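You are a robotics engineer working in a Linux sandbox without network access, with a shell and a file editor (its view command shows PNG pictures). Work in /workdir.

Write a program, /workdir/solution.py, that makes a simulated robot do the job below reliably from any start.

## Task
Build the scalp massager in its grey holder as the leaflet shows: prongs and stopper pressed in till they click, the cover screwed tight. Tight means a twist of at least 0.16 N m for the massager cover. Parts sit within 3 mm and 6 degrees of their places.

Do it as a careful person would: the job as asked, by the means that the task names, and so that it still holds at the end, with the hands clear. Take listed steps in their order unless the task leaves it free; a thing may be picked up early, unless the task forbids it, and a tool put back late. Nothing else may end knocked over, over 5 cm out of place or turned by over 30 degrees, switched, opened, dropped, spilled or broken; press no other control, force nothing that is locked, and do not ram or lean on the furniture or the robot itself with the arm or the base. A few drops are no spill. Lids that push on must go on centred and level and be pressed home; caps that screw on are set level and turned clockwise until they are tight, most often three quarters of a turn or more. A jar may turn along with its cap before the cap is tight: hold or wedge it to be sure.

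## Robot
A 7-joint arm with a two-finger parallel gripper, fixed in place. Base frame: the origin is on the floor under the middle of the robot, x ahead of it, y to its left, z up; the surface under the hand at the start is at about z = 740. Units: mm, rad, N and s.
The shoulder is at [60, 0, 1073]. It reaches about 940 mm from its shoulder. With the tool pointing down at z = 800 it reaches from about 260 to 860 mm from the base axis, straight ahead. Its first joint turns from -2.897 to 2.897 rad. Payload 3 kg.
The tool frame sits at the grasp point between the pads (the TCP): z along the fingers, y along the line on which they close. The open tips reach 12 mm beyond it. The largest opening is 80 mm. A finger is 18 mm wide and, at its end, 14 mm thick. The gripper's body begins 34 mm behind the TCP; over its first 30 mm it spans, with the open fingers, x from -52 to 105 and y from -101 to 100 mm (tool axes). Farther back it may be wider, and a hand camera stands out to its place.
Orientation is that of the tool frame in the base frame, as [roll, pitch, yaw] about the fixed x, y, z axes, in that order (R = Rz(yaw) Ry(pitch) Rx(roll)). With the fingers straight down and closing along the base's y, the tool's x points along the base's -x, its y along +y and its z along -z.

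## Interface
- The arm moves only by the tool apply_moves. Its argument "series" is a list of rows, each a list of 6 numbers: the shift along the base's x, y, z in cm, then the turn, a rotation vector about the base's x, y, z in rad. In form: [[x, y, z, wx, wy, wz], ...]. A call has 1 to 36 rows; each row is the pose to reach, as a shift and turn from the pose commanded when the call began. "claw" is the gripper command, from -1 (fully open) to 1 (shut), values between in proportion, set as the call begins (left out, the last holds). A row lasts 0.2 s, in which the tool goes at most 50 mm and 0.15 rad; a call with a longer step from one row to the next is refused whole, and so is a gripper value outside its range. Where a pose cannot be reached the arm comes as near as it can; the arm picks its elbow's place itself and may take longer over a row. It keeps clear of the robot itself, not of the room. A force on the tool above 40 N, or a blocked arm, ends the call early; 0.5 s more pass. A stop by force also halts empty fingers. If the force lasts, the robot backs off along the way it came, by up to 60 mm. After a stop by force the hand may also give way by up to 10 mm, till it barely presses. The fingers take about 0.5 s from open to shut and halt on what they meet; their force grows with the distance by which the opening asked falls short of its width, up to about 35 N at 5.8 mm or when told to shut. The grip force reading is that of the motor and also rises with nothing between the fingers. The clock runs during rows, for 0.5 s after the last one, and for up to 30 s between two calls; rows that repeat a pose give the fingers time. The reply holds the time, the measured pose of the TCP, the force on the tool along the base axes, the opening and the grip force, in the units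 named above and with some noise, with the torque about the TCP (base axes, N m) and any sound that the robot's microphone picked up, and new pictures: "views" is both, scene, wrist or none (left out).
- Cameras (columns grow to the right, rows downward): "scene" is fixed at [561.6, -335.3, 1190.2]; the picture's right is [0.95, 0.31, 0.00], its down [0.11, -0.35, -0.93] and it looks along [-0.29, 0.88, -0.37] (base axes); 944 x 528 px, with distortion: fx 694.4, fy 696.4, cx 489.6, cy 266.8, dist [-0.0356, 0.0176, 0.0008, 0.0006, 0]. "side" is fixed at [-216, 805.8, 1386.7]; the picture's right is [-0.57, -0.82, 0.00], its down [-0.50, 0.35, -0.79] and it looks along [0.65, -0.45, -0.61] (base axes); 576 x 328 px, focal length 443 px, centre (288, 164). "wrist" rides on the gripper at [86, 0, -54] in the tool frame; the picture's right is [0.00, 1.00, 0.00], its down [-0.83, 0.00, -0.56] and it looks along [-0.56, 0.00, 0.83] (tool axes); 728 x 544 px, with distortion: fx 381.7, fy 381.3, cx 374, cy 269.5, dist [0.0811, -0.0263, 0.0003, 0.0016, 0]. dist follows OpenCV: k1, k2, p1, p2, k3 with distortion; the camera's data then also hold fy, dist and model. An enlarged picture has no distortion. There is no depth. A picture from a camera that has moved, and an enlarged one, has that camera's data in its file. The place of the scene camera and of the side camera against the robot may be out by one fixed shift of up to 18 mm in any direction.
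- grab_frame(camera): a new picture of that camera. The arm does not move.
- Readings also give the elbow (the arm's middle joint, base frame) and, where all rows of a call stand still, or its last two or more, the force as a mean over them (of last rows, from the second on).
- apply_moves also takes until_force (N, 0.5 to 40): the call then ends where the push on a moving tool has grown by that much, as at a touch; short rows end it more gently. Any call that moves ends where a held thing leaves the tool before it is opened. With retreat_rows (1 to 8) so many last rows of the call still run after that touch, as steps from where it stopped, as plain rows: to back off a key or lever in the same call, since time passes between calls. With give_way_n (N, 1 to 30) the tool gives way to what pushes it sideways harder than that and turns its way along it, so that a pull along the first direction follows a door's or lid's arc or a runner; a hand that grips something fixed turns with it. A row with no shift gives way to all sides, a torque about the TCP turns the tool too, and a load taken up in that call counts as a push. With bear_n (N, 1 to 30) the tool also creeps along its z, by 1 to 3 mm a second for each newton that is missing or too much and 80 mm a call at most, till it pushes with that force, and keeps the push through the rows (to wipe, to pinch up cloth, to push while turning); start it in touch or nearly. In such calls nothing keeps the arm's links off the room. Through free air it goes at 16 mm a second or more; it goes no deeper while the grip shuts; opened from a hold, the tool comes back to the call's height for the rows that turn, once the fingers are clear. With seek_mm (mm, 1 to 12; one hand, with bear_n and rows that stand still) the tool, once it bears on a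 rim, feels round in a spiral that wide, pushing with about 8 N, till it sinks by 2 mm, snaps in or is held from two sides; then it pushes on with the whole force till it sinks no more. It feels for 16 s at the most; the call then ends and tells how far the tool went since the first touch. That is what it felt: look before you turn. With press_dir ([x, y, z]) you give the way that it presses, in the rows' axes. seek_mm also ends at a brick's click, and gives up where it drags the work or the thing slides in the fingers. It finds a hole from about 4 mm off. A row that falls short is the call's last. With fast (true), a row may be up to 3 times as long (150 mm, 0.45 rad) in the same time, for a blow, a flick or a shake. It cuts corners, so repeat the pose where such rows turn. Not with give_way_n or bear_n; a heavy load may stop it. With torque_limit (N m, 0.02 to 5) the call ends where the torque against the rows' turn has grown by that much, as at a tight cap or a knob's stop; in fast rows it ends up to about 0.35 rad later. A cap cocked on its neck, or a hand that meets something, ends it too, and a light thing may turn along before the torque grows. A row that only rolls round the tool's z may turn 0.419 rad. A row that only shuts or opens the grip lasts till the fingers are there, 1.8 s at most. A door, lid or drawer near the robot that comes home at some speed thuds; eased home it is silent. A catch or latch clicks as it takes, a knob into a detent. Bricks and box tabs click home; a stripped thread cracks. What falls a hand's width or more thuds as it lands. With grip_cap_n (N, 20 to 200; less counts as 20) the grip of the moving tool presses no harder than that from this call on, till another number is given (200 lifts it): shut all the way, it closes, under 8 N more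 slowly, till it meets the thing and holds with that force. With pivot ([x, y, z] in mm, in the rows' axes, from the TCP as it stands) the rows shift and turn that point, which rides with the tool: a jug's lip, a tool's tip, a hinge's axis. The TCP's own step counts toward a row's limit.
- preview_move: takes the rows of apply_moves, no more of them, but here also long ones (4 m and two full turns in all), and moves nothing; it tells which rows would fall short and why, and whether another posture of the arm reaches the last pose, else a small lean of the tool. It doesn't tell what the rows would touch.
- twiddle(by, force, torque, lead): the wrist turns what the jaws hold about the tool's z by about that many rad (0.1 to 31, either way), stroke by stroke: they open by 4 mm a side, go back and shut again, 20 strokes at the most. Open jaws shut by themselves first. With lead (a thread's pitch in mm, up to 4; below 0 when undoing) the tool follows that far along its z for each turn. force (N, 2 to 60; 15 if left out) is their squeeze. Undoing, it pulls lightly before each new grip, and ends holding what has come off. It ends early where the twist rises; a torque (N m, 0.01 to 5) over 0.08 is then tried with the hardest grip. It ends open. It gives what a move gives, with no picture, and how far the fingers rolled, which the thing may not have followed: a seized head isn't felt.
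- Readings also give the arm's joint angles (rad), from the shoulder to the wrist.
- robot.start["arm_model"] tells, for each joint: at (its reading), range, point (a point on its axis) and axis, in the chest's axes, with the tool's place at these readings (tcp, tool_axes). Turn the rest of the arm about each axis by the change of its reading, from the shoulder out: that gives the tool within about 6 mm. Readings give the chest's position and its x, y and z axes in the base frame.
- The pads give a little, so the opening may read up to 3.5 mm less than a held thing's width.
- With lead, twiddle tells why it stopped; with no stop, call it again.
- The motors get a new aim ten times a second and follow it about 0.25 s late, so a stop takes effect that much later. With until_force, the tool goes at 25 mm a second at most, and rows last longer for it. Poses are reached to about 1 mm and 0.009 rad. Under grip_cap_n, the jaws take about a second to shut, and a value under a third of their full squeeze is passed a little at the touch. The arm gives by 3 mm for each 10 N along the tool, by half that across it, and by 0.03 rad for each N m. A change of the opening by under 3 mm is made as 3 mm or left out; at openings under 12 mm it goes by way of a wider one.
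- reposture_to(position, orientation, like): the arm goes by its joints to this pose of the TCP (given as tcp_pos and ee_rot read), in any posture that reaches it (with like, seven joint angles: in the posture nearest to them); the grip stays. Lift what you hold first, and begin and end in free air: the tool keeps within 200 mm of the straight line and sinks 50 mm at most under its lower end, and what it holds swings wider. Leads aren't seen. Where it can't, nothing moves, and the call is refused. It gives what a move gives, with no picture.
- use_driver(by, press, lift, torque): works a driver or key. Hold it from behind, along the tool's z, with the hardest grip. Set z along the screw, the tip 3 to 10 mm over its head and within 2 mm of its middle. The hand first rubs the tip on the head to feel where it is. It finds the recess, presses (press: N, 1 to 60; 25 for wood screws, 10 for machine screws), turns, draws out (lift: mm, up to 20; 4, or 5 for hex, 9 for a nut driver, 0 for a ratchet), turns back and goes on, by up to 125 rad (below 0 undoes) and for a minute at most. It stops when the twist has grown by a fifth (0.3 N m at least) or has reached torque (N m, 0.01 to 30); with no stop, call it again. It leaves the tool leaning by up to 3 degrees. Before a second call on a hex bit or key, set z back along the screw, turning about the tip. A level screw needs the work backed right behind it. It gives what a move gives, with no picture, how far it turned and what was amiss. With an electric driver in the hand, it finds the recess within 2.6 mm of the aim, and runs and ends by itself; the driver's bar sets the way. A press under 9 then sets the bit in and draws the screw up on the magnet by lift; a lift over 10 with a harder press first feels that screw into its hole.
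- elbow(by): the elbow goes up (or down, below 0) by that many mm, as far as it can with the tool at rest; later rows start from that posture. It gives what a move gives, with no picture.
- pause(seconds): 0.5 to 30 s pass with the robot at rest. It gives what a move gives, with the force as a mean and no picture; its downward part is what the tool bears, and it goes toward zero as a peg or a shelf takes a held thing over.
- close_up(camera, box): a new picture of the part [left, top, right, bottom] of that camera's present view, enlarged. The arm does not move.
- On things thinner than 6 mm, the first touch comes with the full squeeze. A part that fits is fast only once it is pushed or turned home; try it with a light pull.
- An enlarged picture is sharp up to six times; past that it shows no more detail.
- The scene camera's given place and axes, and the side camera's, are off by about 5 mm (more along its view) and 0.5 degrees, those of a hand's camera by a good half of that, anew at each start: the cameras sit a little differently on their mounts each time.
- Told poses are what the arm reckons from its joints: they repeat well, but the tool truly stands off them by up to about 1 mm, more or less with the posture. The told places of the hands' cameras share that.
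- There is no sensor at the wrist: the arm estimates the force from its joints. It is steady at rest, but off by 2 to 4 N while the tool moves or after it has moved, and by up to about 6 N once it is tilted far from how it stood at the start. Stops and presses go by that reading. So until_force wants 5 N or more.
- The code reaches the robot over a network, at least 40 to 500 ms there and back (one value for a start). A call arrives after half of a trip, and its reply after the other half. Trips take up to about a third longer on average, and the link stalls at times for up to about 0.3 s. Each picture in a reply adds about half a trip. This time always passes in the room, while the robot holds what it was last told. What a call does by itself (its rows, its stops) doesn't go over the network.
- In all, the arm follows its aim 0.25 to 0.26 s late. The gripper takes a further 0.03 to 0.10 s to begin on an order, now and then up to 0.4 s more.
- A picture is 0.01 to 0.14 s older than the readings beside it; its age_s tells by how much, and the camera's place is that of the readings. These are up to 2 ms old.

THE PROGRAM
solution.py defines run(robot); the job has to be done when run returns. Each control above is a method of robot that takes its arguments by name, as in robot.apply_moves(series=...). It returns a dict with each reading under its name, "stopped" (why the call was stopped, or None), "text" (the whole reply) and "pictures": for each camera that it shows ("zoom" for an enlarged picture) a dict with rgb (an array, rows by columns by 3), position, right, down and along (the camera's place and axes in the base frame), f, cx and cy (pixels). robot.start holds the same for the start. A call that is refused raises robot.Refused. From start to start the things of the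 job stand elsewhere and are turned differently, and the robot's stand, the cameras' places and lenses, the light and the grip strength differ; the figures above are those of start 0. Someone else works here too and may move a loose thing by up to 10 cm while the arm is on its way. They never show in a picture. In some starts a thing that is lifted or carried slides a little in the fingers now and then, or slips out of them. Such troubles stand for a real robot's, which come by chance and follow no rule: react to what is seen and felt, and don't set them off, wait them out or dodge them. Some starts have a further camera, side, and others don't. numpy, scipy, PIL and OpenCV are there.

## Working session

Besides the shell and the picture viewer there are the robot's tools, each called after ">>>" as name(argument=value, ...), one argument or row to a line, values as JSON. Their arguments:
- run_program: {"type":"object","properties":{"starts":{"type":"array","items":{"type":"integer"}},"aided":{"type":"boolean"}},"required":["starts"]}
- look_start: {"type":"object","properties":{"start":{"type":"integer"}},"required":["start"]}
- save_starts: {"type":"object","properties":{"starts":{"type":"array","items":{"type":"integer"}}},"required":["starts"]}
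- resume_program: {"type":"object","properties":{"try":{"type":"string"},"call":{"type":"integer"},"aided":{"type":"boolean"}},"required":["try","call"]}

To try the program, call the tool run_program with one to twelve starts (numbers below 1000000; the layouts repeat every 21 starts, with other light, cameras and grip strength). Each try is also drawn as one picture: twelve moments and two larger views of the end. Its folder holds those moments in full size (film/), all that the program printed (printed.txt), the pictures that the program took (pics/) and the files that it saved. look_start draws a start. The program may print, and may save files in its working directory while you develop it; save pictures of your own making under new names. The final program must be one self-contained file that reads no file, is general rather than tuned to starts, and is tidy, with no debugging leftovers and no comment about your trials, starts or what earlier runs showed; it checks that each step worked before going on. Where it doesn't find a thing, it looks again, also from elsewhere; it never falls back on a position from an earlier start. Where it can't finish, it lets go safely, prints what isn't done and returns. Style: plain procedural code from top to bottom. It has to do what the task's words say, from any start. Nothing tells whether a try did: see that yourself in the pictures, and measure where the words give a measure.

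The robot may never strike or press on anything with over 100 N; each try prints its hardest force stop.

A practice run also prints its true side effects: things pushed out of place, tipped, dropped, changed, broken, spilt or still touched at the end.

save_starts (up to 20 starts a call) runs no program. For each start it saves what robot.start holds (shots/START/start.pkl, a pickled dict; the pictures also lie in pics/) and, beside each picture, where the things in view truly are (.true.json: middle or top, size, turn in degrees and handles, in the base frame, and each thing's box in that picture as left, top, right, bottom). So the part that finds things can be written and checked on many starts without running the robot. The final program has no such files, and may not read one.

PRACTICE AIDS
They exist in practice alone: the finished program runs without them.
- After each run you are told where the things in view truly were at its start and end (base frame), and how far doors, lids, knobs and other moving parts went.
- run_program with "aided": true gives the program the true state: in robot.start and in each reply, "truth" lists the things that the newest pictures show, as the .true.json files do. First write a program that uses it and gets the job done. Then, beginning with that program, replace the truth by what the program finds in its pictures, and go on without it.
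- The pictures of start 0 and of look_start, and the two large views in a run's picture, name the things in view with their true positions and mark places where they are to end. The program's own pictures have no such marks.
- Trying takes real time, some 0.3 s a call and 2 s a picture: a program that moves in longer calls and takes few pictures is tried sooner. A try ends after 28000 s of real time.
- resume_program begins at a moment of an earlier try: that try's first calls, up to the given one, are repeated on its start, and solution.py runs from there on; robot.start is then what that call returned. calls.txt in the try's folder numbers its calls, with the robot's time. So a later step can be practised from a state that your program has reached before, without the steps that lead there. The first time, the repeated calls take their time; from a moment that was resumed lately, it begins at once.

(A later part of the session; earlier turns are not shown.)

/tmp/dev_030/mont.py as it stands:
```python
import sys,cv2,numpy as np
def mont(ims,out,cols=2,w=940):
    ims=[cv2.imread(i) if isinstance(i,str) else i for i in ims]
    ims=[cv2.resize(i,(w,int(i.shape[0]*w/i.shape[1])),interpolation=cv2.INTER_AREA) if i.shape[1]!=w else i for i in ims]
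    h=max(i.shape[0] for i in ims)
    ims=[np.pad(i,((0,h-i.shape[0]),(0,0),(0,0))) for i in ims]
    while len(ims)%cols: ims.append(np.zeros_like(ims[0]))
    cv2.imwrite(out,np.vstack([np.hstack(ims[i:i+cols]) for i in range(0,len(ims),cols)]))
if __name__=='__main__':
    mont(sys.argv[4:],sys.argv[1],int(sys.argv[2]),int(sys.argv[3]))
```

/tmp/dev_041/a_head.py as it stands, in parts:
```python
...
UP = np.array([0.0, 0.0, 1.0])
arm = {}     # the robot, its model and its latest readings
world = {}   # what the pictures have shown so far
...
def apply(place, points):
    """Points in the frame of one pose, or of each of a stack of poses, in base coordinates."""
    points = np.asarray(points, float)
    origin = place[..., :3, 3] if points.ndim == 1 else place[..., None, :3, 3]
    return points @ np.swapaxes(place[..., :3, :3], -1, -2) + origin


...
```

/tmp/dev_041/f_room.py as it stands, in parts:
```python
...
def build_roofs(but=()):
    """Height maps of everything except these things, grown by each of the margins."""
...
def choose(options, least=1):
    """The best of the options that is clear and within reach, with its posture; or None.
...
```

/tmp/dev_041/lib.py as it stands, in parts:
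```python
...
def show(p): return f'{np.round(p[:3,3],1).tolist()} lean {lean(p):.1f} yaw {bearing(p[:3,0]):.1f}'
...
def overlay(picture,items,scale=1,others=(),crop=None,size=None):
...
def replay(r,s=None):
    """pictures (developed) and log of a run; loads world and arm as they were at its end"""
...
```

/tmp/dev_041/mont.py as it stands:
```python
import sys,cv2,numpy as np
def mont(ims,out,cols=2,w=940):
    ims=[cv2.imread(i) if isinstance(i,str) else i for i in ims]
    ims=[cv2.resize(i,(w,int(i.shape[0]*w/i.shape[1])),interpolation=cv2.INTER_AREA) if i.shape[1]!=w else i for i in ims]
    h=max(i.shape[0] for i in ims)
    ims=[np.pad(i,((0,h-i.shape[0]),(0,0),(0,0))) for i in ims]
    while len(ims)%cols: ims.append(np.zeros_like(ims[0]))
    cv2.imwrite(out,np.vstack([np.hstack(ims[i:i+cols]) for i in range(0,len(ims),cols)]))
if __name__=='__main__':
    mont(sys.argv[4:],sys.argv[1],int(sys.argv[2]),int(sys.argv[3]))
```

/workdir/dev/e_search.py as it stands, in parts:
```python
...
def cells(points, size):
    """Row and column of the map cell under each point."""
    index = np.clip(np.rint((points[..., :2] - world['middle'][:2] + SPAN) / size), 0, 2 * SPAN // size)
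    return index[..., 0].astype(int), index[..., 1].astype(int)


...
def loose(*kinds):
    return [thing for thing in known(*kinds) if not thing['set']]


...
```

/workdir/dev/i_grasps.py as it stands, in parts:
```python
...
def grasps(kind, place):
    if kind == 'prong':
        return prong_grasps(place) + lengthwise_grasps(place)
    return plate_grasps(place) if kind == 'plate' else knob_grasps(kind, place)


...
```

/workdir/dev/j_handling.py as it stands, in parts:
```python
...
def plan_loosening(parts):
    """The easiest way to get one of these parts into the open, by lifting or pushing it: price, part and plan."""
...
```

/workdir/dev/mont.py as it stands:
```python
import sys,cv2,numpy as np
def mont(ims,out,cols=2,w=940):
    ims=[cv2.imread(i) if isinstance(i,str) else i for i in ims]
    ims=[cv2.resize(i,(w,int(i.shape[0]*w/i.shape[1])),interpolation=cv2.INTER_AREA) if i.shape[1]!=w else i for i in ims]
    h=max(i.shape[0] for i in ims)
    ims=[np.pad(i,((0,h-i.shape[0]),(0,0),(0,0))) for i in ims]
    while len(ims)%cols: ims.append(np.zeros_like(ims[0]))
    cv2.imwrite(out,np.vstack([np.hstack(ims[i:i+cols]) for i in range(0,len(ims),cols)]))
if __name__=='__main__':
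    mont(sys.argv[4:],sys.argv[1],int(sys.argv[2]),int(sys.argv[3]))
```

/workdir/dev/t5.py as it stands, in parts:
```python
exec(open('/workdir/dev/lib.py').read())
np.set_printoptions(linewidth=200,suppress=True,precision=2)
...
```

```bash
cd /workdir; cat dev/j_handling.py; cat dev/lib.py dev/z_log.py dev/z_res.py dev/mk.sh dev/tr.sh
```

```text
# ---------------------------------------------------------------- taking and putting down

# A part that stops higher than this above its seat has caught on something.
CAUGHT = {'plate': 2.5, 'prong': 3.0, 'tank': 4.0, 'cover': 3.0, 'stopper': 4.5}


def grip_is(width):
    return -3.5 < arm['opening'] - width < 3.0


def look_closely(part, plan):
    """Bring the hand to where a plan begins, and correct the place of the part by a picture from there."""
    kind = part['kind']
    set_opening(plan['opening'])
    build_roofs()
    travel(plan['joints'])
    picture = look()
    guesses = [part['place']]
    if kind == 'prong':
        guesses.append(flat(*middle_of(part), 180) @ pose(-middle_of(part)) @ part['place'])
    place, quality = max((fit_resting(kind, guess, [picture], known(but=part), 6) for guess in guesses), key=second)
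    dbg('  hover', kind, show(part['place']), '->', show(place), round(quality, 2))  # DEV
    if quality < CONVINCING[kind]:
        forget(part)
        arm['mistaken'].append(part)
        arm['failed'].append(plan['route'][-1])
        raise Trouble(f'the {kind} is no longer where it was')
    part['place'] = place
    neighbours = [thing for thing in loose() if np.linalg.norm(middle_of(thing) - middle_of(part)) < 200]
    if drop_vanished(picture, [thing for thing in neighbours if not near(arm['missed'], thing['kind'], thing['place'])]):
        raise Trouble(f'something near the {kind} has moved')
    return picture


def line_up(part, plan):
    """The planned route to a part, corrected by a close look."""
    before = part['place']
    look_closely(part, plan)
    distance, angle = apart(part['place'], before)
    route = [part['place'] @ inv(before) @ tool for tool in plan['route']]
    build_roofs(but=with_contents(part))
    if distance > 10 or angle > 0.3 or hand_room(waypoints(route, 6), plan['opening']).min() == 0:
        raise Trouble(f"the way to the {part['kind']} is not as planned")
    return route


def reach_down(over, tool, to_ground=False):
    """Go down to a pose beside or round a part, or else till the fingers just clear the ground."""
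    settle(over, within=2)
    settle(raised(tool, 26), 8)
    left = feel_down(tool, 7, 2.5 * to_ground)
    dbg('  reached, left', round(left, 1), 'off', np.round(apply(inv(tool), arm['tool'][:3, 3]), 1))  # DEV
    if left > 2.5:
        arm['failed'].append(tool)
        raise Trouble('the fingers met something on their way down')
    if to_ground:
        glide(raised(arm['tool'], 0.8))


def take(part, plan, route=None):
    """Grasp a part, see how it sits in the hand, and lift it."""
    kind = part['kind']
    *_, over, tool = route or line_up(part, plan)
    reach_down(over, tool, plan['family'] == 'lengthwise')
    set_opening(0)
    dbg('  grip', arm['opening'])  # DEV
    forget(part)
    arm['handled'].add(kind)
    if not grip_is(plan['width']):
        arm['failed'].append(tool)
        set_opening(plan['opening'])
        glide(over, 8)
        raise Trouble(f'the {kind} is not between the fingers')
    place = tool @ plan['hold']
    if kind in KNOBS:
        place = arm['tool'] @ pose((0, -apply(inv(arm['tool']), place[:3, 3])[1], 0)) @ inv(arm['tool']) @ place
    else:
        place, quality = fit(kind, place, [look()], (1.5, 1.5, 0.1, 0, 0, 3), known(), 3)
        dbg('  held', show(tool @ plan['hold']), '->', show(place), round(quality, 2))  # DEV
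    arm['load'] = {'kind': kind, 'hold': inv(arm['tool']) @ place, 'width': arm['opening']}
    glide(raised(over, 32 * (len(with_contents(part)) > 1)), 8)
    check_grip()


def holding():
    return arm['load'] is not None and arm['opening'] > arm['load']['width'] - 6


def check_grip():
    if not holding():
        raise Trouble(f"the {arm['load']['kind']} has slipped out of the fingers")


def seen_in_hand(picture):
    """Where the picture shows the part in the hand."""
    kind, place = carried()['kind'], carried()['place']
    if kind == 'prong':   # its distance from the camera hardly shows
        end_on = round(abs(unit(camera(picture)[:3, 3] - place[:3, 3]) @ place[:3, 2]))
        frame, spread = place, (1.5 * end_on, 1, 1.5 * (1 - end_on), 1.5, 3 * end_on, 0)
    elif kind == 'plate':
        frame, spread = arm['tool'] @ pose((0, 0, 6)), (1.5, 0.3, 1.5, 0.5, 4, 0.5)
    else:
        frame, spread = place @ pose((0, 0, KNOBS[kind][0] + 8)), (0.4, 0.5, 2, 0, 1.2, 0)
    return fit(kind, place, [picture], spread, (), 5, frame)[0]


def check_hold(picture):
    """Allow for a small slide of the part in the hand; one that has slid far has to be taken anew."""
    check_grip()
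    load = arm['load']
    if load['kind'] == 'stopper':   # in the hand's shadow it can't be told from its background
        return
    place = seen_in_hand(picture)
    quality = agreement(load['kind'], place, [picture], least=0.2)
    dbg('  in hand', show(arm['tool'] @ load['hold']), '->', show(place), round(quality, 2))  # DEV
    if quality > 0.45:
        load['hold'] = inv(arm['tool']) @ place
    elif load['kind'] not in KNOBS:
        raise Trouble(f"the {load['kind']} has slid in the fingers")


def carried():
    return {'kind': arm['load']['kind'], 'place': arm['tool'] @ arm['load']['hold'], 'set': False}


def let_go(opening):
    """Open the hand and lift it off. Gives the part that it held."""
    part = carried()
    set_opening(opening)
    arm['load'] = None
    world['things'].append(part)
    glide(raised(arm['tool'], HOVER), 10)
    return part


def park():
    """Put the part in the hand down on a free place."""
    load = arm['load']
    build_roofs()
    plan = plan_parking(load['kind'], load['hold'], load['width'], arm['tool'][:3, 3])
    if plan is None:
        raise Trouble(f"there is no free place for the {load['kind']}")
    travel(plan['joints'], load)
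    check_grip()
    tool = plan['route'][-1]
    left = feel_down(tool, 6, 2)
    dbg('  parked', show(plan['place']), 'left', round(left, 1))  # DEV
    check_grip()
    if left > 15:
        arm['failed'].append(tool)
        raise Trouble('the place that seemed free is not')
    part = let_go(plan['opening'])
    part['place'] = flat(*(part['place'] - plan['place'])[:2, 3], 0) @ plan['place']


def shove(prong, plan):
    _, over, start, end = line_up(prong, plan)
    reach_down(over, start, plan['by tip'])
    way = (end - start)[:3, 3]
    forget(prong)
    arm['failed'].append(end)
    glide(pose(way) @ arm['tool'], 3, until_force=8)
    glide(pose(2 * UP - 3 * unit(way)) @ arm['tool'])
    glide(raised(arm['tool'], HOVER), 10)


def cheapest(parts, planner):
    """The best plan that a planner has for any of these parts: price, part and plan."""
    plans = [(price(plan), part, plan) for part, plan in zip(parts, map(planner, parts)) if plan]
    return min(plans, key=lambda found: found[0], default=(np.inf, None, None))


def plan_loosening(parts):
    """The easiest way to get one of these parts into the open, by lifting or pushing it: price, part and plan."""
    lift = cheapest(parts, plan_grasp)
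    if lift[0] <= 9:
        return lift
    push = cheapest([part for part in parts if part['kind'] == 'prong'], plan_shove)
    return push if push[0] < lift[0] + 2 else lift


def hinders(thing, parts, cost):
    """Whether one of the parts would be clearly easier to get at than for this cost if the thing were gone."""
    if not any(0 < np.linalg.norm(middle_of(thing) - middle_of(part)) < 160 for part in parts):
        return False
    things = known()
    forget(thing)
    eased = plan_loosening(parts)[0] < cost - 4
    world['things'] = things
    return eased


def loosen(parts):
    """Get one of these parts into the open, or else make room round them. Tells whether anything could be done."""
    cost, part, plan = plan_loosening(parts)
    if cost > 16:
        aside = cheapest([thing for thing in loose('tank', 'cover', 'plate') if hinders(thing, parts, cost)], plan_grasp)
        cost, part, plan = aside if aside[1] else (cost, part, plan)
    if plan is None:
        return False
    if 'by tip' in plan:
        dbg('shove', show(part['place']), plan['by tip'], plan['grade'], round(cost, 1), (plan['route'][-1] - plan['route'][-2])[:3, 3].round(), '=>', show(plan['outcome']))  # DEV
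        shove(part, plan)
    else:
        dbg('move aside', part['kind'], show(part['place']), plan['family'], plan['grade'], plan['opening'], round(cost, 1))  # DEV
        take(part, plan)
        park()
    return True


def fetch(kind, seat):
    """Take a loose part of this kind in such a way that it can go to its seat."""
    for _ in range(8):
        review()
        _, part, plan = cheapest(loose(kind), lambda each: plan_grasp(each, seat))
        if plan:
            dbg('fetch', kind, show(part['place']), plan['family'], plan['grade'], plan['opening'])  # DEV
            return take(part, plan)
        if not loosen(loose(kind)):
            break
    raise Trouble(f'the {kind} cannot be taken where it lies')


def plan_into_bore(prong):
    """The fingers fit into the holder's bore only in its very middle, and barely open."""
    middle = apply(known('holder')[0]['place'], (0, 0, 6.5))
    tools = [reaching(middle, bearing(prong['place'][:3, 2]) + yaw) for yaw in (0, 180)]
    build_roofs(but=[prong, known('holder')[0]])
    plan = choose([{'route': [viewpoint(tool, 75), raised(tool, 75), tool], 'opening': 16, 'cost': 0} for tool in tools])
    if plan is None:
        raise Trouble('the hand cannot get into the holder')
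    return plan


def roll_to_middle(prong, tool):
    """Roll a prong in the bore toward its middle under the shut fingertips; it goes half as far as they do."""
    along, aside, _ = apply(inv(tool), prong['place'][:3, 3])
    x = along - np.clip(along, -6, 6)
    limit = np.sqrt(34.5 ** 2 - (abs(x) + 9.5) ** 2) - 22
    start = np.clip(1.6 * aside, -limit, limit)
    stroke = min(2.4 * abs(aside), limit + abs(start), 2 * (13 + abs(start) - abs(aside)))
    top = raised(tool @ pose((x, start, 0)), 12.6)
    set_opening(0)
    reach_down(raised(top, 55), top, True)
    glide(raised(arm['tool'] @ pose((0, -np.sign(aside) * stroke, 0)), -2), 2, until_force=12)
    glide(raised(arm['tool'], 55), 8)
    prong['place'] = pose(-np.sign(aside) * stroke / 2 * tool[:3, 1]) @ prong['place']


def fish_out(prong):
    """Take a prong out of the holder's bore."""
    holder = known('holder')[0]
    for _ in range(10):
        plan = plan_into_bore(prong)
        picture = look_closely(prong, plan)
        refit(holder, picture, spread=(1, 1, 0, 0, 0, 0))
        plan = plan_into_bore(prong)
        tool = plan['route'][-1]
        _, aside, along = apply(inv(prong['place']), tool[:3, 3])
        width = 14.2 if along > -9.5 else 9.6
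        dbg('  bore', round(aside, 1), round(along, 1))  # DEV
        if abs(aside) + width / 2 < 8.5:
            hold = inv(tool) @ pose(aside * prong['place'][:3, 1]) @ prong['place']
            take(prong, {**plan, 'hold': hold, 'width': 11.2, 'family': 'bore'}, plan['route'])
            return park()
        roll_to_middle(prong, tool)
    raise Trouble('the prong in the holder cannot be got to its middle')


def draw_near(point, distance):
    """Carry the load low over the table toward a point, as far as the way is free, so that a fall does little harm."""
    way = (point - middle_of(carried())) * (1, 1, 0)
    way *= max(0, 1 - distance / np.linalg.norm(way))
    steps = waypoints([arm['tool'], pose(way) @ arm['tool']], 10)
    joints, good = solve(steps, np.tile(arm['joints'], (len(steps), 1)), 20)
    good &= (hand_room(steps, arm['opening'], arm['load']) >= 3) & arm_clear(joints) & (joint_room(joints) > 0.1)
    count = np.cumprod(good).sum()
    if count > 2:
        glide(steps[count - 1])
        check_grip()


def carry_to(seat):
    """Carry the load to where the camera sees its seat. Gives the picture and the load's turn on the seat."""
    load = arm['load']
    build_roofs()
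    draw_near(seat[:3, 3], 120)
    build_roofs(but=known('tank') * (load['kind'] == 'cover'))
    plan = plan_delivery(load['kind'], load['hold'], seat)
    if plan is None:
        raise Trouble(f"the {load['kind']} cannot be brought to its place as it is held")
    build_roofs()
    travel(plan['joints'], load)
    picture = look()
    check_hold(picture)
    return picture, turn('z', plan['yaw'])


def ring_of(radius, count=6):
    return [radius * heading(360 * k / count) for k in range(count)]


def lower_into(seat, asides, beyond=4.0):
    """Lower the load into its seat; where it catches, try again a little to the side."""
    kind = arm['load']['kind']
    above, peek = LEAD_IN[kind]
    tool = seat @ inv(arm['load']['hold'])
    settle(raised(tool, peek), within=2)
    for aside in [np.zeros(3)] + asides:
        aim = pose(aside) @ tool
        settle(raised(aim, above), 10)
        left = feel_down(aim, 6, beyond, 1)
        dbg('  lowered', kind, np.round(aside, 1), 'left', round(left, 1))  # DEV
        check_grip()
        if left < CAUGHT[kind]:
            return
        if left > above - 3:
            break
        glide(raised(arm['tool'], above - left), 8)
    raise Trouble(f'the {kind} does not go into its place')


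import glob,pickle,sys,time,warnings
sys.path.insert(0,'/workdir/dev')
from mont import mont
for f in sorted(glob.glob('/workdir/dev/[a-w]_*.py')): exec(compile(open(f).read(),f,'exec'))
arm['mount']=np.eye(4); DEBUG=False; arm['refused']=[]; arm['failed']=[]; arm['mistaken']=[]; arm['missed']=[]; arm['handled']=set(); dbg=print
def show(p): return f'{np.round(p[:3,3],1).tolist()} lean {lean(p):.1f} yaw {bearing(p[:3,0]):.1f}'
def views(n): return [v for v in pickle.load(open(sorted(glob.glob(f'/workdir/runs/*_start{n}/survey.pkl'))[-1],'rb'))['views'] if v]
def dev_pic(pic,tool,opening):
    arm['tool'],arm['opening']=tool,opening
    pic=dict(pic); pic.setdefault('fy',pic['f']); pic.setdefault('dist',[0.]*5)
    return develop(pic)
def logpics(r):
    return [dev_pic(l['pic'],pose(l['p'],l['R']),l['opening']) for l in pickle.load(open(glob.glob(f'/workdir/runs/{r:03d}_*')[0]+'/log.pkl','rb'))]
def overlay(picture,items,scale=1,others=(),crop=None,size=None):
    im=np.clip(picture['rgb'][...,::-1],0,255).astype(np.uint8); o=np.zeros(2)
    if crop is not None:
        k,p=items[0]; u=pixels(picture,apply(p,skin(k)[::7])); lo,hi=u.min(0),u.max(0); c=(lo+hi)/2; h=(hi-lo).max()/2*crop
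        scale=(size or 480)/(2*h); o=c-h
    s=(size or 480,)*2 if crop is not None else (int(im.shape[1]*scale),int(im.shape[0]*scale))
    im=cv2.warpAffine(im,np.array([[scale,0,-o[0]*scale],[0,scale,-o[1]*scale]]),s,flags=cv2.INTER_CUBIC)
    for k,p in items:
        P,out,off,sz=edges(k,p,picture,[t for t in others if t['place'] is not p],1.5)
        for u,d,z in zip((pixels(picture,P)-o)*scale,off,sz):
            cv2.circle(im,(int(u[0]*16),int(u[1]*16)),16,(0,0,255) if np.isnan(d) else (0,200,0) if abs(d)<.5+z else (255,0,0),-1,cv2.LINE_AA,4)
    return im
import json,os
from PIL import Image
def rundir(r,s=None): return sorted(glob.glob(f'/workdir/runs/{r:03d}_start{"*" if s is None else s}'))[0]
def replay(r,s=None):
    """pictures (developed) and log of a run; loads world and arm as they were at its end"""
    d=rundir(r,s); st=pickle.load(open(d+'/state.pkl','rb')); arm.update(st['arm']); world.clear(); world.update(st['world'])
    files=sorted(glob.glob(d+'/pics/*_wrist.png'),key=lambda f:int(os.path.basename(f).split('_')[0]))
    files=files[len(files)-len(st['log']):]; P=[]
    for f,l in zip(files,st['log']):
        j=json.load(open(f[:-4]+'.json')); j['rgb']=np.array(Image.open(f).convert('RGB')); p=dev_pic(j,l['tool'],l['opening']); p['file']=f; p['log']=l; P.append(p)
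    return P


# ---- development only
import sys, pickle, time, traceback
DEBUG = False
LOG = []
CALLS = [0]
def show(p): return f'{np.round(p[:3,3],1).tolist()} lean {lean(p):.1f} yaw {bearing(p[:3,0]):.1f}'
def dbg(*a):
    with open('trace.txt', 'a') as f: print(f'[{CALLS[0]-1} p{len(LOG)-1}]', *a, file=f)
_note = note
def note(reply):
    CALLS[0] += 1
    r = _note(reply)
    if 'heard' in r['text']: dbg('   SOUND', [l for l in r['text'].splitlines() if 'heard' in l])
    if reply.get('stopped') and 'asked' not in reply['stopped']: dbg('   STOP', reply['stopped'][:70], np.round(reply['ft_force']), 'op', reply['opening'], np.round(reply['tcp_pos']))
    arm['truth'] = reply.get('truth') or arm.get('truth')
    return r
_look = look
def look():
    p = _look()
    LOG.append(dict(tool=arm['tool'], opening=arm['opening'], joints=arm['joints'], mount=arm['mount'].copy(), by=[f.name for f in traceback.extract_stack()[-4:-1]],
                    things=[dict(t) for t in world['things']], load=arm.get('load') and dict(arm['load']), truth=arm.get('truth'), call=CALLS[0]-1))
    return p
def save_log():
    pickle.dump(dict(log=LOG, world={k: v for k, v in world.items() if k != 'roofs'}, arm={k: v for k, v in arm.items() if k != 'robot'}), open('state.pkl', 'wb'))
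_run = run
def run(robot):
    t = time.process_time()
    try: _run(robot)
    except Exception: dbg(traceback.format_exc()); print(traceback.format_exc()[-300:])
    finally: save_log()
    print('cpu', round(time.process_time() - t), len(LOG), 'pics', CALLS[0], 'calls', arm['clicks'], 'clicks')

def restore(robot, d, k):
    st = pickle.load(open(f'/workdir/runs/{d}/state.pkl', 'rb')); l = st['log'][k]
    arm.update(st['arm']); arm.update(robot=robot, load=l['load'], mount=l['mount'], refused=[], failed=[], missed=[], mistaken=[], troubled=False); world.update(st['world']); world['things'] = l['things']
    note(robot.start); build_roofs()
#!/bin/bash
cd /workdir; cat dev/[a-w]_*.py dev/z_log.py "$@" > solution.py; python3 -m py_compile solution.py
python3 dev/lint.py
#!/bin/bash
# tr.sh run start [from] [to]: compact trace
grep -v "try \|notch\|posture off" /workdir/runs/$(printf %03d $1)_start$2/trace.txt | awk -F'[][ ]' -v a=${3:-0} -v b=${4:-99999} '$2>=a && $2<=b' | sed -E 's/ lean / L/g; s/ yaw / Y/g; s/, /,/g; s/  +/ /g' | cut -c1-170
```

```bash
cd /workdir; ls runs | tail -12; for s in 26 40; do echo == $s; dev/tr.sh 44 $s | tail -30; cat runs/044_start$s/printed.txt; done
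```

```text
042_start16
042_start18
042_start19
042_start21
042_start4
043_start15
044_start22
044_start23
044_start26
044_start36
044_start37
044_start40
== 26
[230 p40] parked [528.4,469.6,746.9] L83.0 Y120.0 left -0.0
[235 p41] fetch prong [528.6,469.4,746.9] L83.0 Y120.0 (1,38) 5 25
[238 p42] hover prong [528.6,469.4,746.9] L83.0 Y120.0 -> [530.4,468.0,747.0] L83.1 Y120.2 0.94
[244 p42] reached,left -0.2 off [0.1 0.2 0.3]
[245 p42] grip 13.3
[246 p43] held [530.4,468.0,747.0] L83.1 Y120.2 -> [530.5,467.8,747.0] L83.1 Y120.0 0.94
[250 p44] in hand [466.9,405.8,869.4] L0.0 Y-133.8 -> [467.5,405.2,869.9] L0.2 Y-133.8 0.88
[250 p44] refit plate [446.7,361.2,783.6] L0.0 Y-133.8 -> [446.0,359.8,783.9] L0.0 Y-133.4 0.8
[254 p44] lowered prong [0. 0. 0.] left 0.2
[260 p45] refit plate [446.0,359.8,783.9] L0.0 Y-133.4 -> [446.5,361.6,783.3] L0.0 Y-132.9 0.74
[260 p45] refit head [445.7,384.7,787.9] L0.0 Y-132.9 -> [446.0,384.8,788.6] L0.0 Y-132.9 1.0
[260 p45] refit head [423.5,360.8,787.9] L0.0 Y-132.9 -> [423.5,360.8,787.9] L0.0 Y-132.9 0.0
[263 p45] SOUND ['heard: snap']
[263 p45] pressed 22 left -0.1
[266 p46] TROUBLE place_prong the prong cannot be taken where it lies
[270 p47] refit plate [446.5,361.6,783.3] L0.0 Y-132.9 -> [446.4,362.7,782.8] L0.0 Y-131.6 0.7
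[270 p47] refit head [423.4,361.4,787.4] L0.0 Y-131.6 -> [423.4,361.4,787.4] L0.0 Y-131.6 0.0
[272 p48] TROUBLE place_prong the prong cannot be taken where it lies
[276 p49] refit plate [446.4,362.7,782.8] L0.0 Y-131.6 -> [446.4,362.4,782.6] L0.0 Y-131.4 0.72
[276 p49] refit head [423.4,361.0,787.2] L0.0 Y-131.4 -> [423.4,361.0,787.2] L0.0 Y-131.4 0.0
[278 p50] TROUBLE place_prong the prong cannot be taken where it lies
[282 p51] refit plate [446.4,362.4,782.6] L0.0 Y-131.4 -> [446.2,362.6,782.6] L0.0 Y-131.4 0.72
[282 p51] refit head [423.1,361.2,787.2] L0.0 Y-131.4 -> [423.1,361.2,787.2] L0.0 Y-131.4 0.0
[284 p52] TROUBLE place_prong the prong cannot be taken where it lies
[288 p53] refit plate [446.2,362.6,782.6] L0.0 Y-131.4 -> [446.2,362.5,782.8] L0.0 Y-131.5 0.71
[288 p53] refit head [423.2,361.1,787.4] L0.0 Y-131.5 -> [423.2,361.1,787.4] L0.0 Y-131.5 0.0
[290 p54] TROUBLE place_prong the prong cannot be taken where it lies
[294 p55] refit plate [446.2,362.5,782.8] L0.0 Y-131.5 -> [446.5,362.5,782.6] L0.0 Y-131.4 0.71
[294 p55] refit head [423.5,361.1,787.2] L0.0 Y-131.4 -> [423.5,361.1,787.2] L0.0 Y-131.4 0.0
[296 p56] TROUBLE place_prong the prong cannot be taken where it lies
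place prong: the prong cannot be taken where it lies
place prong: the prong cannot be taken where it lies
place prong: the prong cannot be taken where it lies
place prong: the prong cannot be taken where it lies
place prong: the prong cannot be taken where it lies
place prong: the prong cannot be taken where it lies
Not done: not all prongs are in; the tank is not on; the cover is not screwed tight; the stopper is not in; 4 of the 6 clicks were heard.
cpu 62 57 pics 297 calls 4 clicks
== 40
[252 p47] parked [190.0,657.4,746.9] L83.0 Y180.0 left -0.3
[256 p48] fetch prong [190.8,657.0,746.9] L83.0 Y180.0 (1,38) 5 25
[261 p49] hover prong [190.8,657.0,746.9] L83.0 Y180.0 -> [191.7,656.7,747.0] L83.1 Y179.0 0.96
[267 p49] reached,left -0.1 off [0.3 1. 0.4]
[268 p49] grip 13.3
[269 p50] held [191.7,656.7,747.0] L83.1 Y179.0 -> [191.6,655.8,747.0] L83.1 Y179.8 0.89
[276 p51] in hand [446.0,623.9,870.3] L0.2 Y-0.2 -> [446.0,623.9,870.2] L0.3 Y-0.2 0.88
[276 p51] refit plate [453.3,623.2,783.9] L0.0 Y134.9 -> [454.8,623.0,784.2] L0.0 Y135.0 0.63
[280 p51] lowered prong [0. 0. 0.] left 0.8
[285 p52] refit plate [454.8,623.0,784.2] L0.0 Y135.0 -> [454.3,622.4,783.8] L0.0 Y135.0 0.86
[285 p52] refit head [477.3,622.4,788.4] L0.0 Y135.0 -> [477.3,622.4,789.1] L0.0 Y135.0 1.0
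[285 p52] refit head [454.3,645.4,788.4] L0.0 Y135.0 -> [454.3,645.4,788.4] L0.0 Y135.0 0.0
[289 p52] SOUND ['heard: snap']
[289 p52] pressed 22 left -0.4
[292 p53] TROUBLE place_prong the prong cannot be taken where it lies
[296 p54] refit plate [454.3,622.4,783.8] L0.0 Y135.0 -> [454.8,622.7,783.3] L0.0 Y135.1 0.93
[296 p54] refit head [454.7,645.8,787.9] L0.0 Y135.1 -> [454.7,645.8,787.9] L0.0 Y135.1 0.0
[298 p55] TROUBLE place_prong the prong cannot be taken where it lies
[302 p56] refit plate [454.8,622.7,783.3] L0.0 Y135.1 -> [454.5,622.5,783.2] L0.0 Y135.1 0.92
[302 p56] refit head [454.4,645.5,787.8] L0.0 Y135.1 -> [454.4,645.5,787.8] L0.0 Y135.1 0.0
[304 p57] TROUBLE place_prong the prong cannot be taken where it lies
[308 p58] refit plate [454.5,622.5,783.2] L0.0 Y135.1 -> [454.5,622.7,783.4] L0.0 Y135.2 0.92
[308 p58] refit head [454.4,645.7,788.0] L0.0 Y135.2 -> [454.4,645.7,788.0] L0.0 Y135.2 0.0
[310 p59] TROUBLE place_prong the prong cannot be taken where it lies
[314 p60] refit plate [454.5,622.7,783.4] L0.0 Y135.2 -> [454.6,622.6,783.3] L0.0 Y135.2 0.92
[314 p60] refit head [454.5,645.7,787.9] L0.0 Y135.2 -> [454.5,645.7,787.9] L0.0 Y135.2 0.0
[316 p61] TROUBLE place_prong the prong cannot be taken where it lies
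[320 p62] refit plate [454.6,622.6,783.3] L0.0 Y135.2 -> [454.5,622.7,783.5] L0.0 Y135.2 0.92
[320 p62] refit head [454.4,645.7,788.1] L0.0 Y135.2 -> [454.4,645.7,788.1] L0.0 Y135.2 0.0
[322 p63] TROUBLE place_prong the prong cannot be taken where it lies
place prong: the prong has slipped out of the fingers
place prong: the prong cannot be taken where it lies
place prong: the prong cannot be taken where it lies
place prong: the prong cannot be taken where it lies
place prong: the prong cannot be taken where it lies
place prong: the prong cannot be taken where it lies
place prong: the prong cannot be taken where it lies
Not done: not all prongs are in; the tank is not on; the cover is not screwed tight; the stopper is not in; 4 of the 6 clicks were heard.
cpu 88 64 pics 323 calls 4 clicks
```

```bash
cd /workdir; cat > /tmp/u1.py <<'E'
import sys; sys.path.insert(0,'/workdir/dev')
exec(open('/workdir/dev/lib.py').read())
for s in (26,40):
    P=replay(44,s); arm['joints']=P[-1]['log']['joints']; arm['opening']=0
    for p in loose('prong'):
        print(s, show(p['place']))
        build_roofs(but=[p])
        G=grasps('prong',p['place']); S=in_sight(p,G)
        print(len(G),len(S))
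        spots=apply(p['place'], [(0, 0, z) for z in (-20, -5, 10)]) + 3 * UP
        print(spots.round(1), world['roofs'][cells(spots,1)][:,0], world['clutter'][cells(spots,1)])
        b=choose(G); print(b and (b['family'],b['grade'],b['cost']))
        keep=in_sight
        in_sight=lambda a,b:b
        c,_,pl=plan_loosening([p]); print('no filter',c,pl and pl.get('family'))
        in_sight=keep
        c,_,pl=plan_loosening([p]); print('filter',c,pl and pl.get('family'))
    cv2.imwrite(f'/tmp/o{s}.png',overlay(P[-2],[(t['kind'],t['place']) for t in loose('prong')]))
mont_=np.hstack([cv2.imread(f'/tmp/o{s}.png') for s in (26,40)]); cv2.imwrite('/tmp/o.png',mont_)
E
python3 /tmp/u1.py
```

```text
26 [742.9, 792.8, 747.0] lean 83.1 yaw 47.3
1202 1196
[[729.5 778.3 747.6]
 [739.6 789.2 749.4]
 [749.7 800.1 751.2]] [0.8 0.8 0.8] [0. 0. 0.]
None
no filter inf None
filter inf None
40 [708.8, 566.4, 747.0] lean 83.1 yaw 158.5
1202 1181
[[727.3 559.1 747.6]
 [713.4 564.6 749.4]
 [699.6 570.1 751.2]] [0.8 0.8 0.8] [0. 0. 0.]
None
no filter inf None
filter inf None
```

View /tmp/o.png

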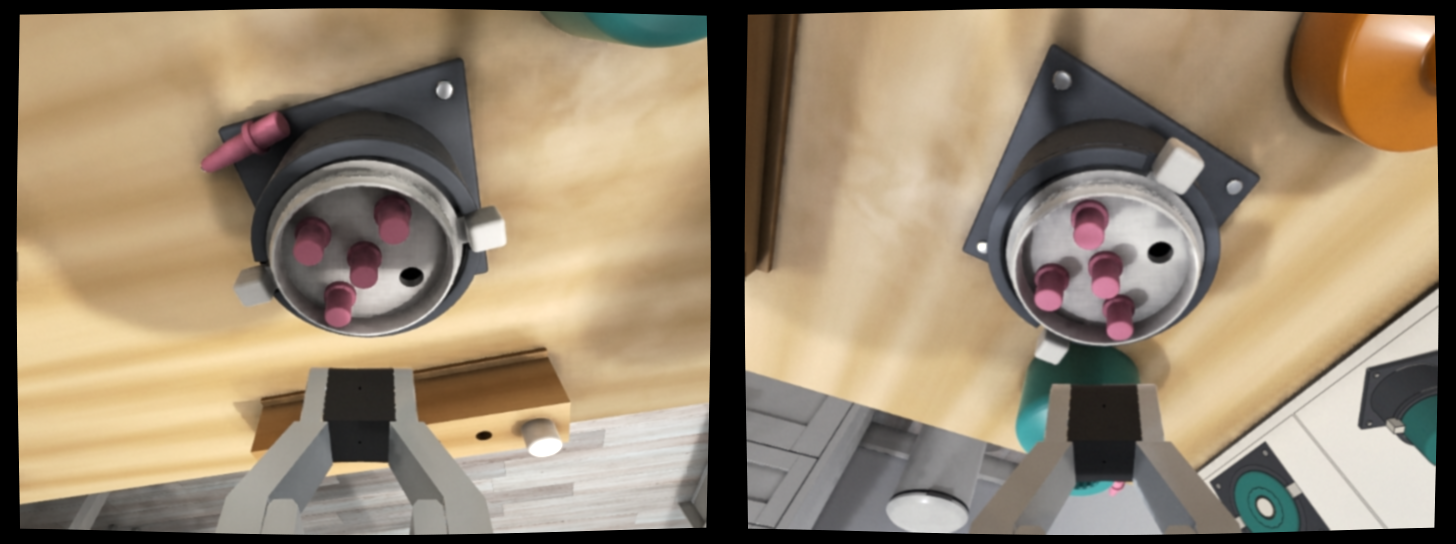

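```bash
cd /workdir; for s in 26 40; do echo == $s; dev/tr.sh 44 $s | head -64 | cut -c1-140; ls runs/044_start$s; done
```

```text
== 26
[7 p2] mount [2.87,1.67,0.28,-0.47,0.05,-0.06] [0.0,-0.0,-0.0]
[27 p9] mount [3.38,1.0,-0.37,-0.61,-0.02,-0.12] [0.1,0.2,0.1,-0.1,-0.2,-0.2]
[33 p12] fetch plate [532.9,603.4,740.1] L0.0 Y108.6 (0,0) 5 28
[38 p13] hover plate [532.9,603.4,740.1] L0.0 Y108.6 -> [532.0,602.0,740.0] L0.0 Y108.5 0.96
[44 p13] reached,left 0.4 off [ 0.2 0.5 -0.4]
[45 p13] grip 11.6
[46 p14] held [532.0,602.0,740.0] L0.0 Y108.5 -> [532.3,602.3,740.3] L0.0 Y109.2 0.93
[51 p15] in hand [485.7,399.6,829.8] L0.2 Y-135.3 -> [486.0,398.7,829.9] L1.4 Y-135.2 0.79
[56 p15] lowered plate [0. 0. 0.] left 0.1
[61 p16] refit plate [446.2,361.1,784.1] L0.0 Y-134.9 -> [446.9,361.5,783.8] L0.0 Y-134.1 0.94
[61 p16] refit head [446.9,361.5,788.4] L0.0 Y-134.1 -> [446.9,361.5,788.4] L0.0 Y-134.1 0.0
[61 p16] refit head [447.3,338.4,788.4] L0.0 Y-134.1 -> [447.3,338.4,788.4] L0.0 Y-134.1 0.0
[61 p16] refit head [469.9,361.8,788.4] L0.0 Y-134.1 -> [469.9,361.8,788.4] L0.0 Y-134.1 0.0
[61 p16] refit head [446.5,384.5,788.4] L0.0 Y-134.1 -> [446.5,384.5,788.4] L0.0 Y-134.1 0.0
[61 p16] refit head [423.8,361.1,788.4] L0.0 Y-134.1 -> [423.8,361.1,788.4] L0.0 Y-134.1 0.0
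[63 p17] fetch prong [607.0,402.5,747.0] L83.1 Y-74.4 (1,24) 2 25
[67 p18] hover prong [607.0,402.5,747.0] L83.1 Y-74.4 -> [606.4,403.0,747.0] L83.1 Y-73.8 0.94
[73 p18] reached,left 0.1 off [1.1 0. 0.4]
[74 p18] grip 12.9
[75 p19] held [606.4,403.0,747.0] L83.1 Y-73.8 -> [607.0,402.6,747.0] L83.1 Y-73.4 0.87
[82 p20] in hand [473.2,347.0,870.0] L0.3 Y150.7 -> [473.3,347.0,869.8] L0.2 Y150.7 0.89
[82 p20] refit plate [446.9,361.5,783.8] L0.0 Y-134.1 -> [445.3,361.7,784.5] L0.0 Y-133.7 0.66
[86 p20] lowered prong [0. 0. 0.] left -0.1
[91 p21] refit plate [445.3,361.7,784.5] L0.0 Y-133.7 -> [446.2,361.3,783.7] L0.0 Y-134.0 0.83
[91 p21] refit head [446.2,361.3,788.3] L0.0 Y-134.0 -> [445.6,361.2,788.5] L0.0 Y-134.0 1.0
[91 p21] refit head [446.6,338.2,788.3] L0.0 Y-134.0 -> [446.6,338.2,788.3] L0.0 Y-134.0 0.0
[91 p21] refit head [469.2,361.7,788.3] L0.0 Y-134.0 -> [469.2,361.7,788.3] L0.0 Y-134.0 0.0
[91 p21] refit head [445.8,384.3,788.3] L0.0 Y-134.0 -> [445.8,384.3,788.3] L0.0 Y-134.0 0.0
[91 p21] refit head [423.1,360.9,788.3] L0.0 Y-134.0 -> [423.1,360.9,788.3] L0.0 Y-134.0 0.0
[95 p21] SOUND ['heard: snap']
[95 p21] pressed 22 left 0.1
[98 p22] move aside prong [510.3,268.3,747.0] L83.1 Y153.0 (-1,0) 4 29 3.7
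[102 p23] hover prong [510.3,268.3,747.0] L83.1 Y153.0 -> [510.1,267.8,747.0] L83.1 Y153.6 1.0
[106 p23] reached,left 0.4 off [ 0.1 0.1 -0.4]
[107 p23] grip 13.3
[108 p24] held [510.3,268.4,747.0] L83.1 Y168.6 -> [509.4,267.6,746.9] L83.1 Y158.8 0.98
[115 p24] parked [504.4,494.7,746.9] L83.0 Y0.0 left 0.1
[120 p25] fetch prong [504.4,494.6,746.9] L83.0 Y0.0 (1,38) 5 25
[123 p26] hover prong [504.4,494.6,746.9] L83.0 Y0.0 -> [504.1,493.8,747.0] L83.1 Y-0.0 0.94
[129 p26] reached,left -0.1 off [-0.3 0.2 -0.1]
[130 p26] grip 12.9
[131 p27] held [504.1,493.8,747.0] L83.1 Y-0.0 -> [504.1,493.4,747.0] L83.1 Y-0.3 0.93
[138 p28] in hand [446.0,368.1,869.8] L0.2 Y-88.9 -> [447.0,368.1,869.3] L0.3 Y-88.9 0.9
[138 p28] refit plate [446.2,361.3,783.7] L0.0 Y-134.0 -> [446.4,359.6,783.9] L0.0 Y-134.4 0.74
[142 p28] lowered prong [0. 0. 0.] left 0.3
[148 p29] refit plate [446.4,359.6,783.9] L0.0 Y-134.4 -> [446.3,361.3,784.0] L0.0 Y-134.2 0.78
[148 p29] refit head [446.6,338.3,788.6] L0.0 Y-134.2 -> [446.7,338.4,788.6] L0.0 Y-134.2 0.87
[148 p29] refit head [469.4,361.6,788.6] L0.0 Y-134.2 -> [469.4,361.6,788.6] L0.0 Y-134.2 0.0
[148 p29] refit head [446.0,384.4,788.6] L0.0 Y-134.2 -> [446.0,384.4,788.6] L0.0 Y-134.2 0.0
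[148 p29] refit head [423.3,361.0,788.6] L0.0 Y-134.2 -> [423.3,361.0,788.6] L0.0 Y-134.2 0.0
[152 p29] SOUND ['heard: snap']
[152 p29] pressed 22 left 0.1
[155 p30] move aside prong [336.7,337.0,747.0] L83.1 Y-49.2 (-1,0) 3 29 4.7
[158 p31] hover prong [336.7,337.0,747.0] L83.1 Y-49.2 -> [336.8,336.8,747.0] L83.1 Y-49.2 1.0
[163 p31] reached,left -0.7 off [0.6 0.4 0.7]
[164 p31] grip 13.3
[165 p32] held [336.4,336.4,747.0] L83.1 Y-34.2 -> [337.4,335.7,746.9] L83.1 Y-37.2 1.0
[170 p32] parked [297.4,314.7,746.9] L83.0 Y-150.0 left -0.3
[175 p33] fetch prong [297.0,315.1,746.9] L83.0 Y-150.0 (1,38) 5 25
[179 p34] hover prong [297.0,315.1,746.9] L83.0 Y-150.0 -> [299.2,316.1,747.0] L83.1 Y-150.0 0.94
[185 p34] reached,left 0.9 off [ 0.6 0.1 -0.7]
[186 p34] grip 12.9
[187 p35] held [299.2,316.1,747.0] L83.1 Y-150.0 -> [299.7,315.5,747.0] L83.1 Y-149.6 0.82
[192 p36] in hand [443.3,346.3,870.1] L0.2 Y30.5 -> [444.1,345.0,870.9] L0.2 Y30.5 0.83
calls.txt
film
film.png
pics
printed.txt
solution.py
state.pkl
trace.txt
== 40
[10 p3] mount [-0.26,-1.05,1.31,-0.02,0.08,0.06] [0.0,0.0,0.0]
[28 p10] mount [-0.32,-1.09,1.23,-0.03,0.09,0.07] [0.1,-0.2,0.0,-0.1,0.2,-0.0]
[34 p13] fetch plate [190.7,712.2,740.1] L0.0 Y125.2 (0,0) 5 28
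[38 p14] hover plate [190.7,712.2,740.1] L0.0 Y125.2 -> [190.2,713.3,739.8] L0.0 Y125.2 0.96
[43 p14] reached,left -0.7 off [0.3 0.2 0.7]
[44 p14] grip 11.7
[45 p15] held [190.2,713.3,739.8] L0.0 Y125.2 -> [190.5,713.5,739.9] L0.0 Y124.9 0.94
[49 p16] in hand [412.4,660.4,830.2] L0.1 Y134.9 -> [412.8,660.4,830.3] L0.1 Y135.1 0.89
[52 p16] lowered plate [0. 0. 0.] left -0.2
[57 p17] refit plate [452.9,622.5,784.0] L0.0 Y135.1 -> [452.8,622.4,783.9] L0.0 Y135.2 0.96
[57 p17] refit head [452.8,622.4,788.5] L0.0 Y135.2 -> [452.8,622.4,788.5] L0.0 Y135.2 0.0
[57 p17] refit head [429.7,622.3,788.5] L0.0 Y135.2 -> [429.7,622.3,788.5] L0.0 Y135.2 0.0
[57 p17] refit head [452.9,599.3,788.5] L0.0 Y135.2 -> [452.9,599.3,788.5] L0.0 Y135.2 0.0
[57 p17] refit head [475.8,622.5,788.5] L0.0 Y135.2 -> [475.8,622.5,788.5] L0.0 Y135.2 0.0
[57 p17] refit head [452.7,645.5,788.5] L0.0 Y135.2 -> [452.7,645.5,788.5] L0.0 Y135.2 0.0
[59 p18] fetch prong [461.9,368.6,747.0] L83.1 Y28.5 (1,38) 4 25
[62 p19] hover prong [461.9,368.6,747.0] L83.1 Y28.5 -> [461.0,369.0,747.0] L83.1 Y27.9 0.96
[66 p19] reached,left 0.0 off [-0.2 -0.7 -0.1]
[67 p19] grip 12.9
[68 p20] held [461.0,369.0,747.0] L83.1 Y27.9 -> [461.6,368.5,747.0] L83.1 Y27.5 0.91
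[74 p21] in hand [468.0,596.4,869.8] L0.1 Y120.2 -> [468.3,596.6,870.0] L0.2 Y120.2 0.86
[74 p21] refit plate [452.8,622.4,783.9] L0.0 Y135.2 -> [452.6,623.2,784.4] L0.0 Y135.3 0.87
[80 p21] lowered prong [0. 0. 0.] left -0.1
[85 p22] refit plate [452.6,623.2,784.4] L0.0 Y135.3 -> [452.7,622.0,784.0] L0.0 Y135.2 0.87
[85 p22] refit head [452.7,622.0,788.6] L0.0 Y135.2 -> [452.3,622.1,789.0] L0.0 Y135.2 1.0
[85 p22] refit head [429.7,621.9,788.6] L0.0 Y135.2 -> [429.7,621.9,788.6] L0.0 Y135.2 0.0
[85 p22] refit head [452.8,598.9,788.6] L0.0 Y135.2 -> [452.8,598.9,788.6] L0.0 Y135.2 0.0
[85 p22] refit head [475.8,622.1,788.6] L0.0 Y135.2 -> [475.8,622.1,788.6] L0.0 Y135.2 0.0
[85 p22] refit head [452.6,645.0,788.6] L0.0 Y135.2 -> [452.6,645.0,788.6] L0.0 Y135.2 0.0
[87 p22] SOUND ['heard: snap']
[87 p22] pressed 22 left -0.4
[90 p23] move aside prong [377.7,573.2,747.0] L83.1 Y-141.3 (-1,0) 3 23 3.0
[94 p24] hover prong [377.7,573.2,747.0] L83.1 Y-141.3 -> [377.5,573.6,747.0] L83.1 Y-140.9 1.0
[98 p24] reached,left 0.4 off [-0.6 -0.2 -0.4]
[99 p24] grip 9.8
[100 p25] held [377.5,573.6,747.0] L83.1 Y-140.9 -> [377.5,573.6,747.0] L83.1 Y-141.9 0.5
[104 p25] parked [230.0,635.4,746.9] L83.0 Y180.0 left 0.4
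[108 p26] fetch prong [229.4,635.2,746.9] L83.0 Y180.0 (1,38) 5 25
[113 p27] hover prong [229.4,635.2,746.9] L83.0 Y180.0 -> [231.7,634.9,747.0] L83.1 Y-178.7 0.96
[119 p27] reached,left -0.1 off [0.4 0.4 0.4]
[120 p27] grip 12.9
[121 p28] held [231.7,634.9,747.0] L83.1 Y-178.7 -> [231.8,634.0,747.0] L83.1 Y-177.0 0.86
[125 p29] in hand [414.5,596.5,870.1] L0.1 Y60.1 -> [415.2,596.1,870.4] L0.1 Y60.1 0.86
[125 p29] refit plate [452.7,622.0,784.0] L0.0 Y135.2 -> [454.0,623.7,784.2] L0.0 Y135.4 0.56
[130 p29] lowered prong [0. 0. 0.] left -0.8
[136 p30] refit plate [454.0,623.7,784.2] L0.0 Y135.4 -> [454.2,623.1,783.6] L0.0 Y135.1 0.64
[136 p30] refit head [431.1,623.1,788.2] L0.0 Y135.1 -> [431.2,623.3,788.6] L0.0 Y135.1 0.94
[136 p30] refit head [454.2,600.0,788.2] L0.0 Y135.1 -> [454.2,600.0,788.2] L0.0 Y135.1 0.0
[136 p30] refit head [477.2,623.1,788.2] L0.0 Y135.1 -> [477.2,623.1,788.2] L0.0 Y135.1 0.0
[136 p30] refit head [454.1,646.1,788.2] L0.0 Y135.1 -> [454.1,646.1,788.2] L0.0 Y135.1 0.0
[140 p30] SOUND ['heard: snap']
[140 p30] pressed 22 left 0.1
[143 p31] move aside prong [501.8,500.3,747.0] L83.1 Y56.1 (1,-14) 5 27 3.5
[147 p32] hover prong [501.8,500.3,747.0] L83.1 Y56.1 -> [502.2,501.7,747.0] L83.1 Y56.0 0.94
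[153 p32] reached,left 0.3 off [ 0.9 -0.6 -0.5]
[154 p32] grip 9.8
[155 p33] held [505.1,500.2,747.0] L83.1 Y68.0 -> [505.5,495.8,746.9] L83.1 Y72.7 0.85
[156 p33] STOP stopped in row 5: the held thing left the tool; the commanded pose is [ 1. 0. -1.] op 0.0 [511. 514. 788.]
[156 p33] TROUBLE place_prong the prong has slipped out of the fingers
[161 p34] refit plate [454.2,623.1,783.6] L0.0 Y135.1 -> [453.7,623.4,783.7] L0.0 Y135.1 0.81
[161 p34] refit head [453.7,600.3,788.3] L0.0 Y135.1 -> [453.7,600.3,788.3] L0.0 Y135.1 0.0
[161 p34] refit head [476.7,623.4,788.3] L0.0 Y135.1 -> [476.7,623.4,788.3] L0.0 Y135.1 0.0
[161 p34] refit head [453.7,646.4,788.3] L0.0 Y135.1 -> [453.7,646.4,788.3] L0.0 Y135.1 0.0
[163 p35] move aside prong [510.4,488.8,747.0] L83.1 Y63.4 (1,0) 4 23 2.0
calls.txt
film
film.png
pics
printed.txt
solution.py
state.pkl
trace.txt
```

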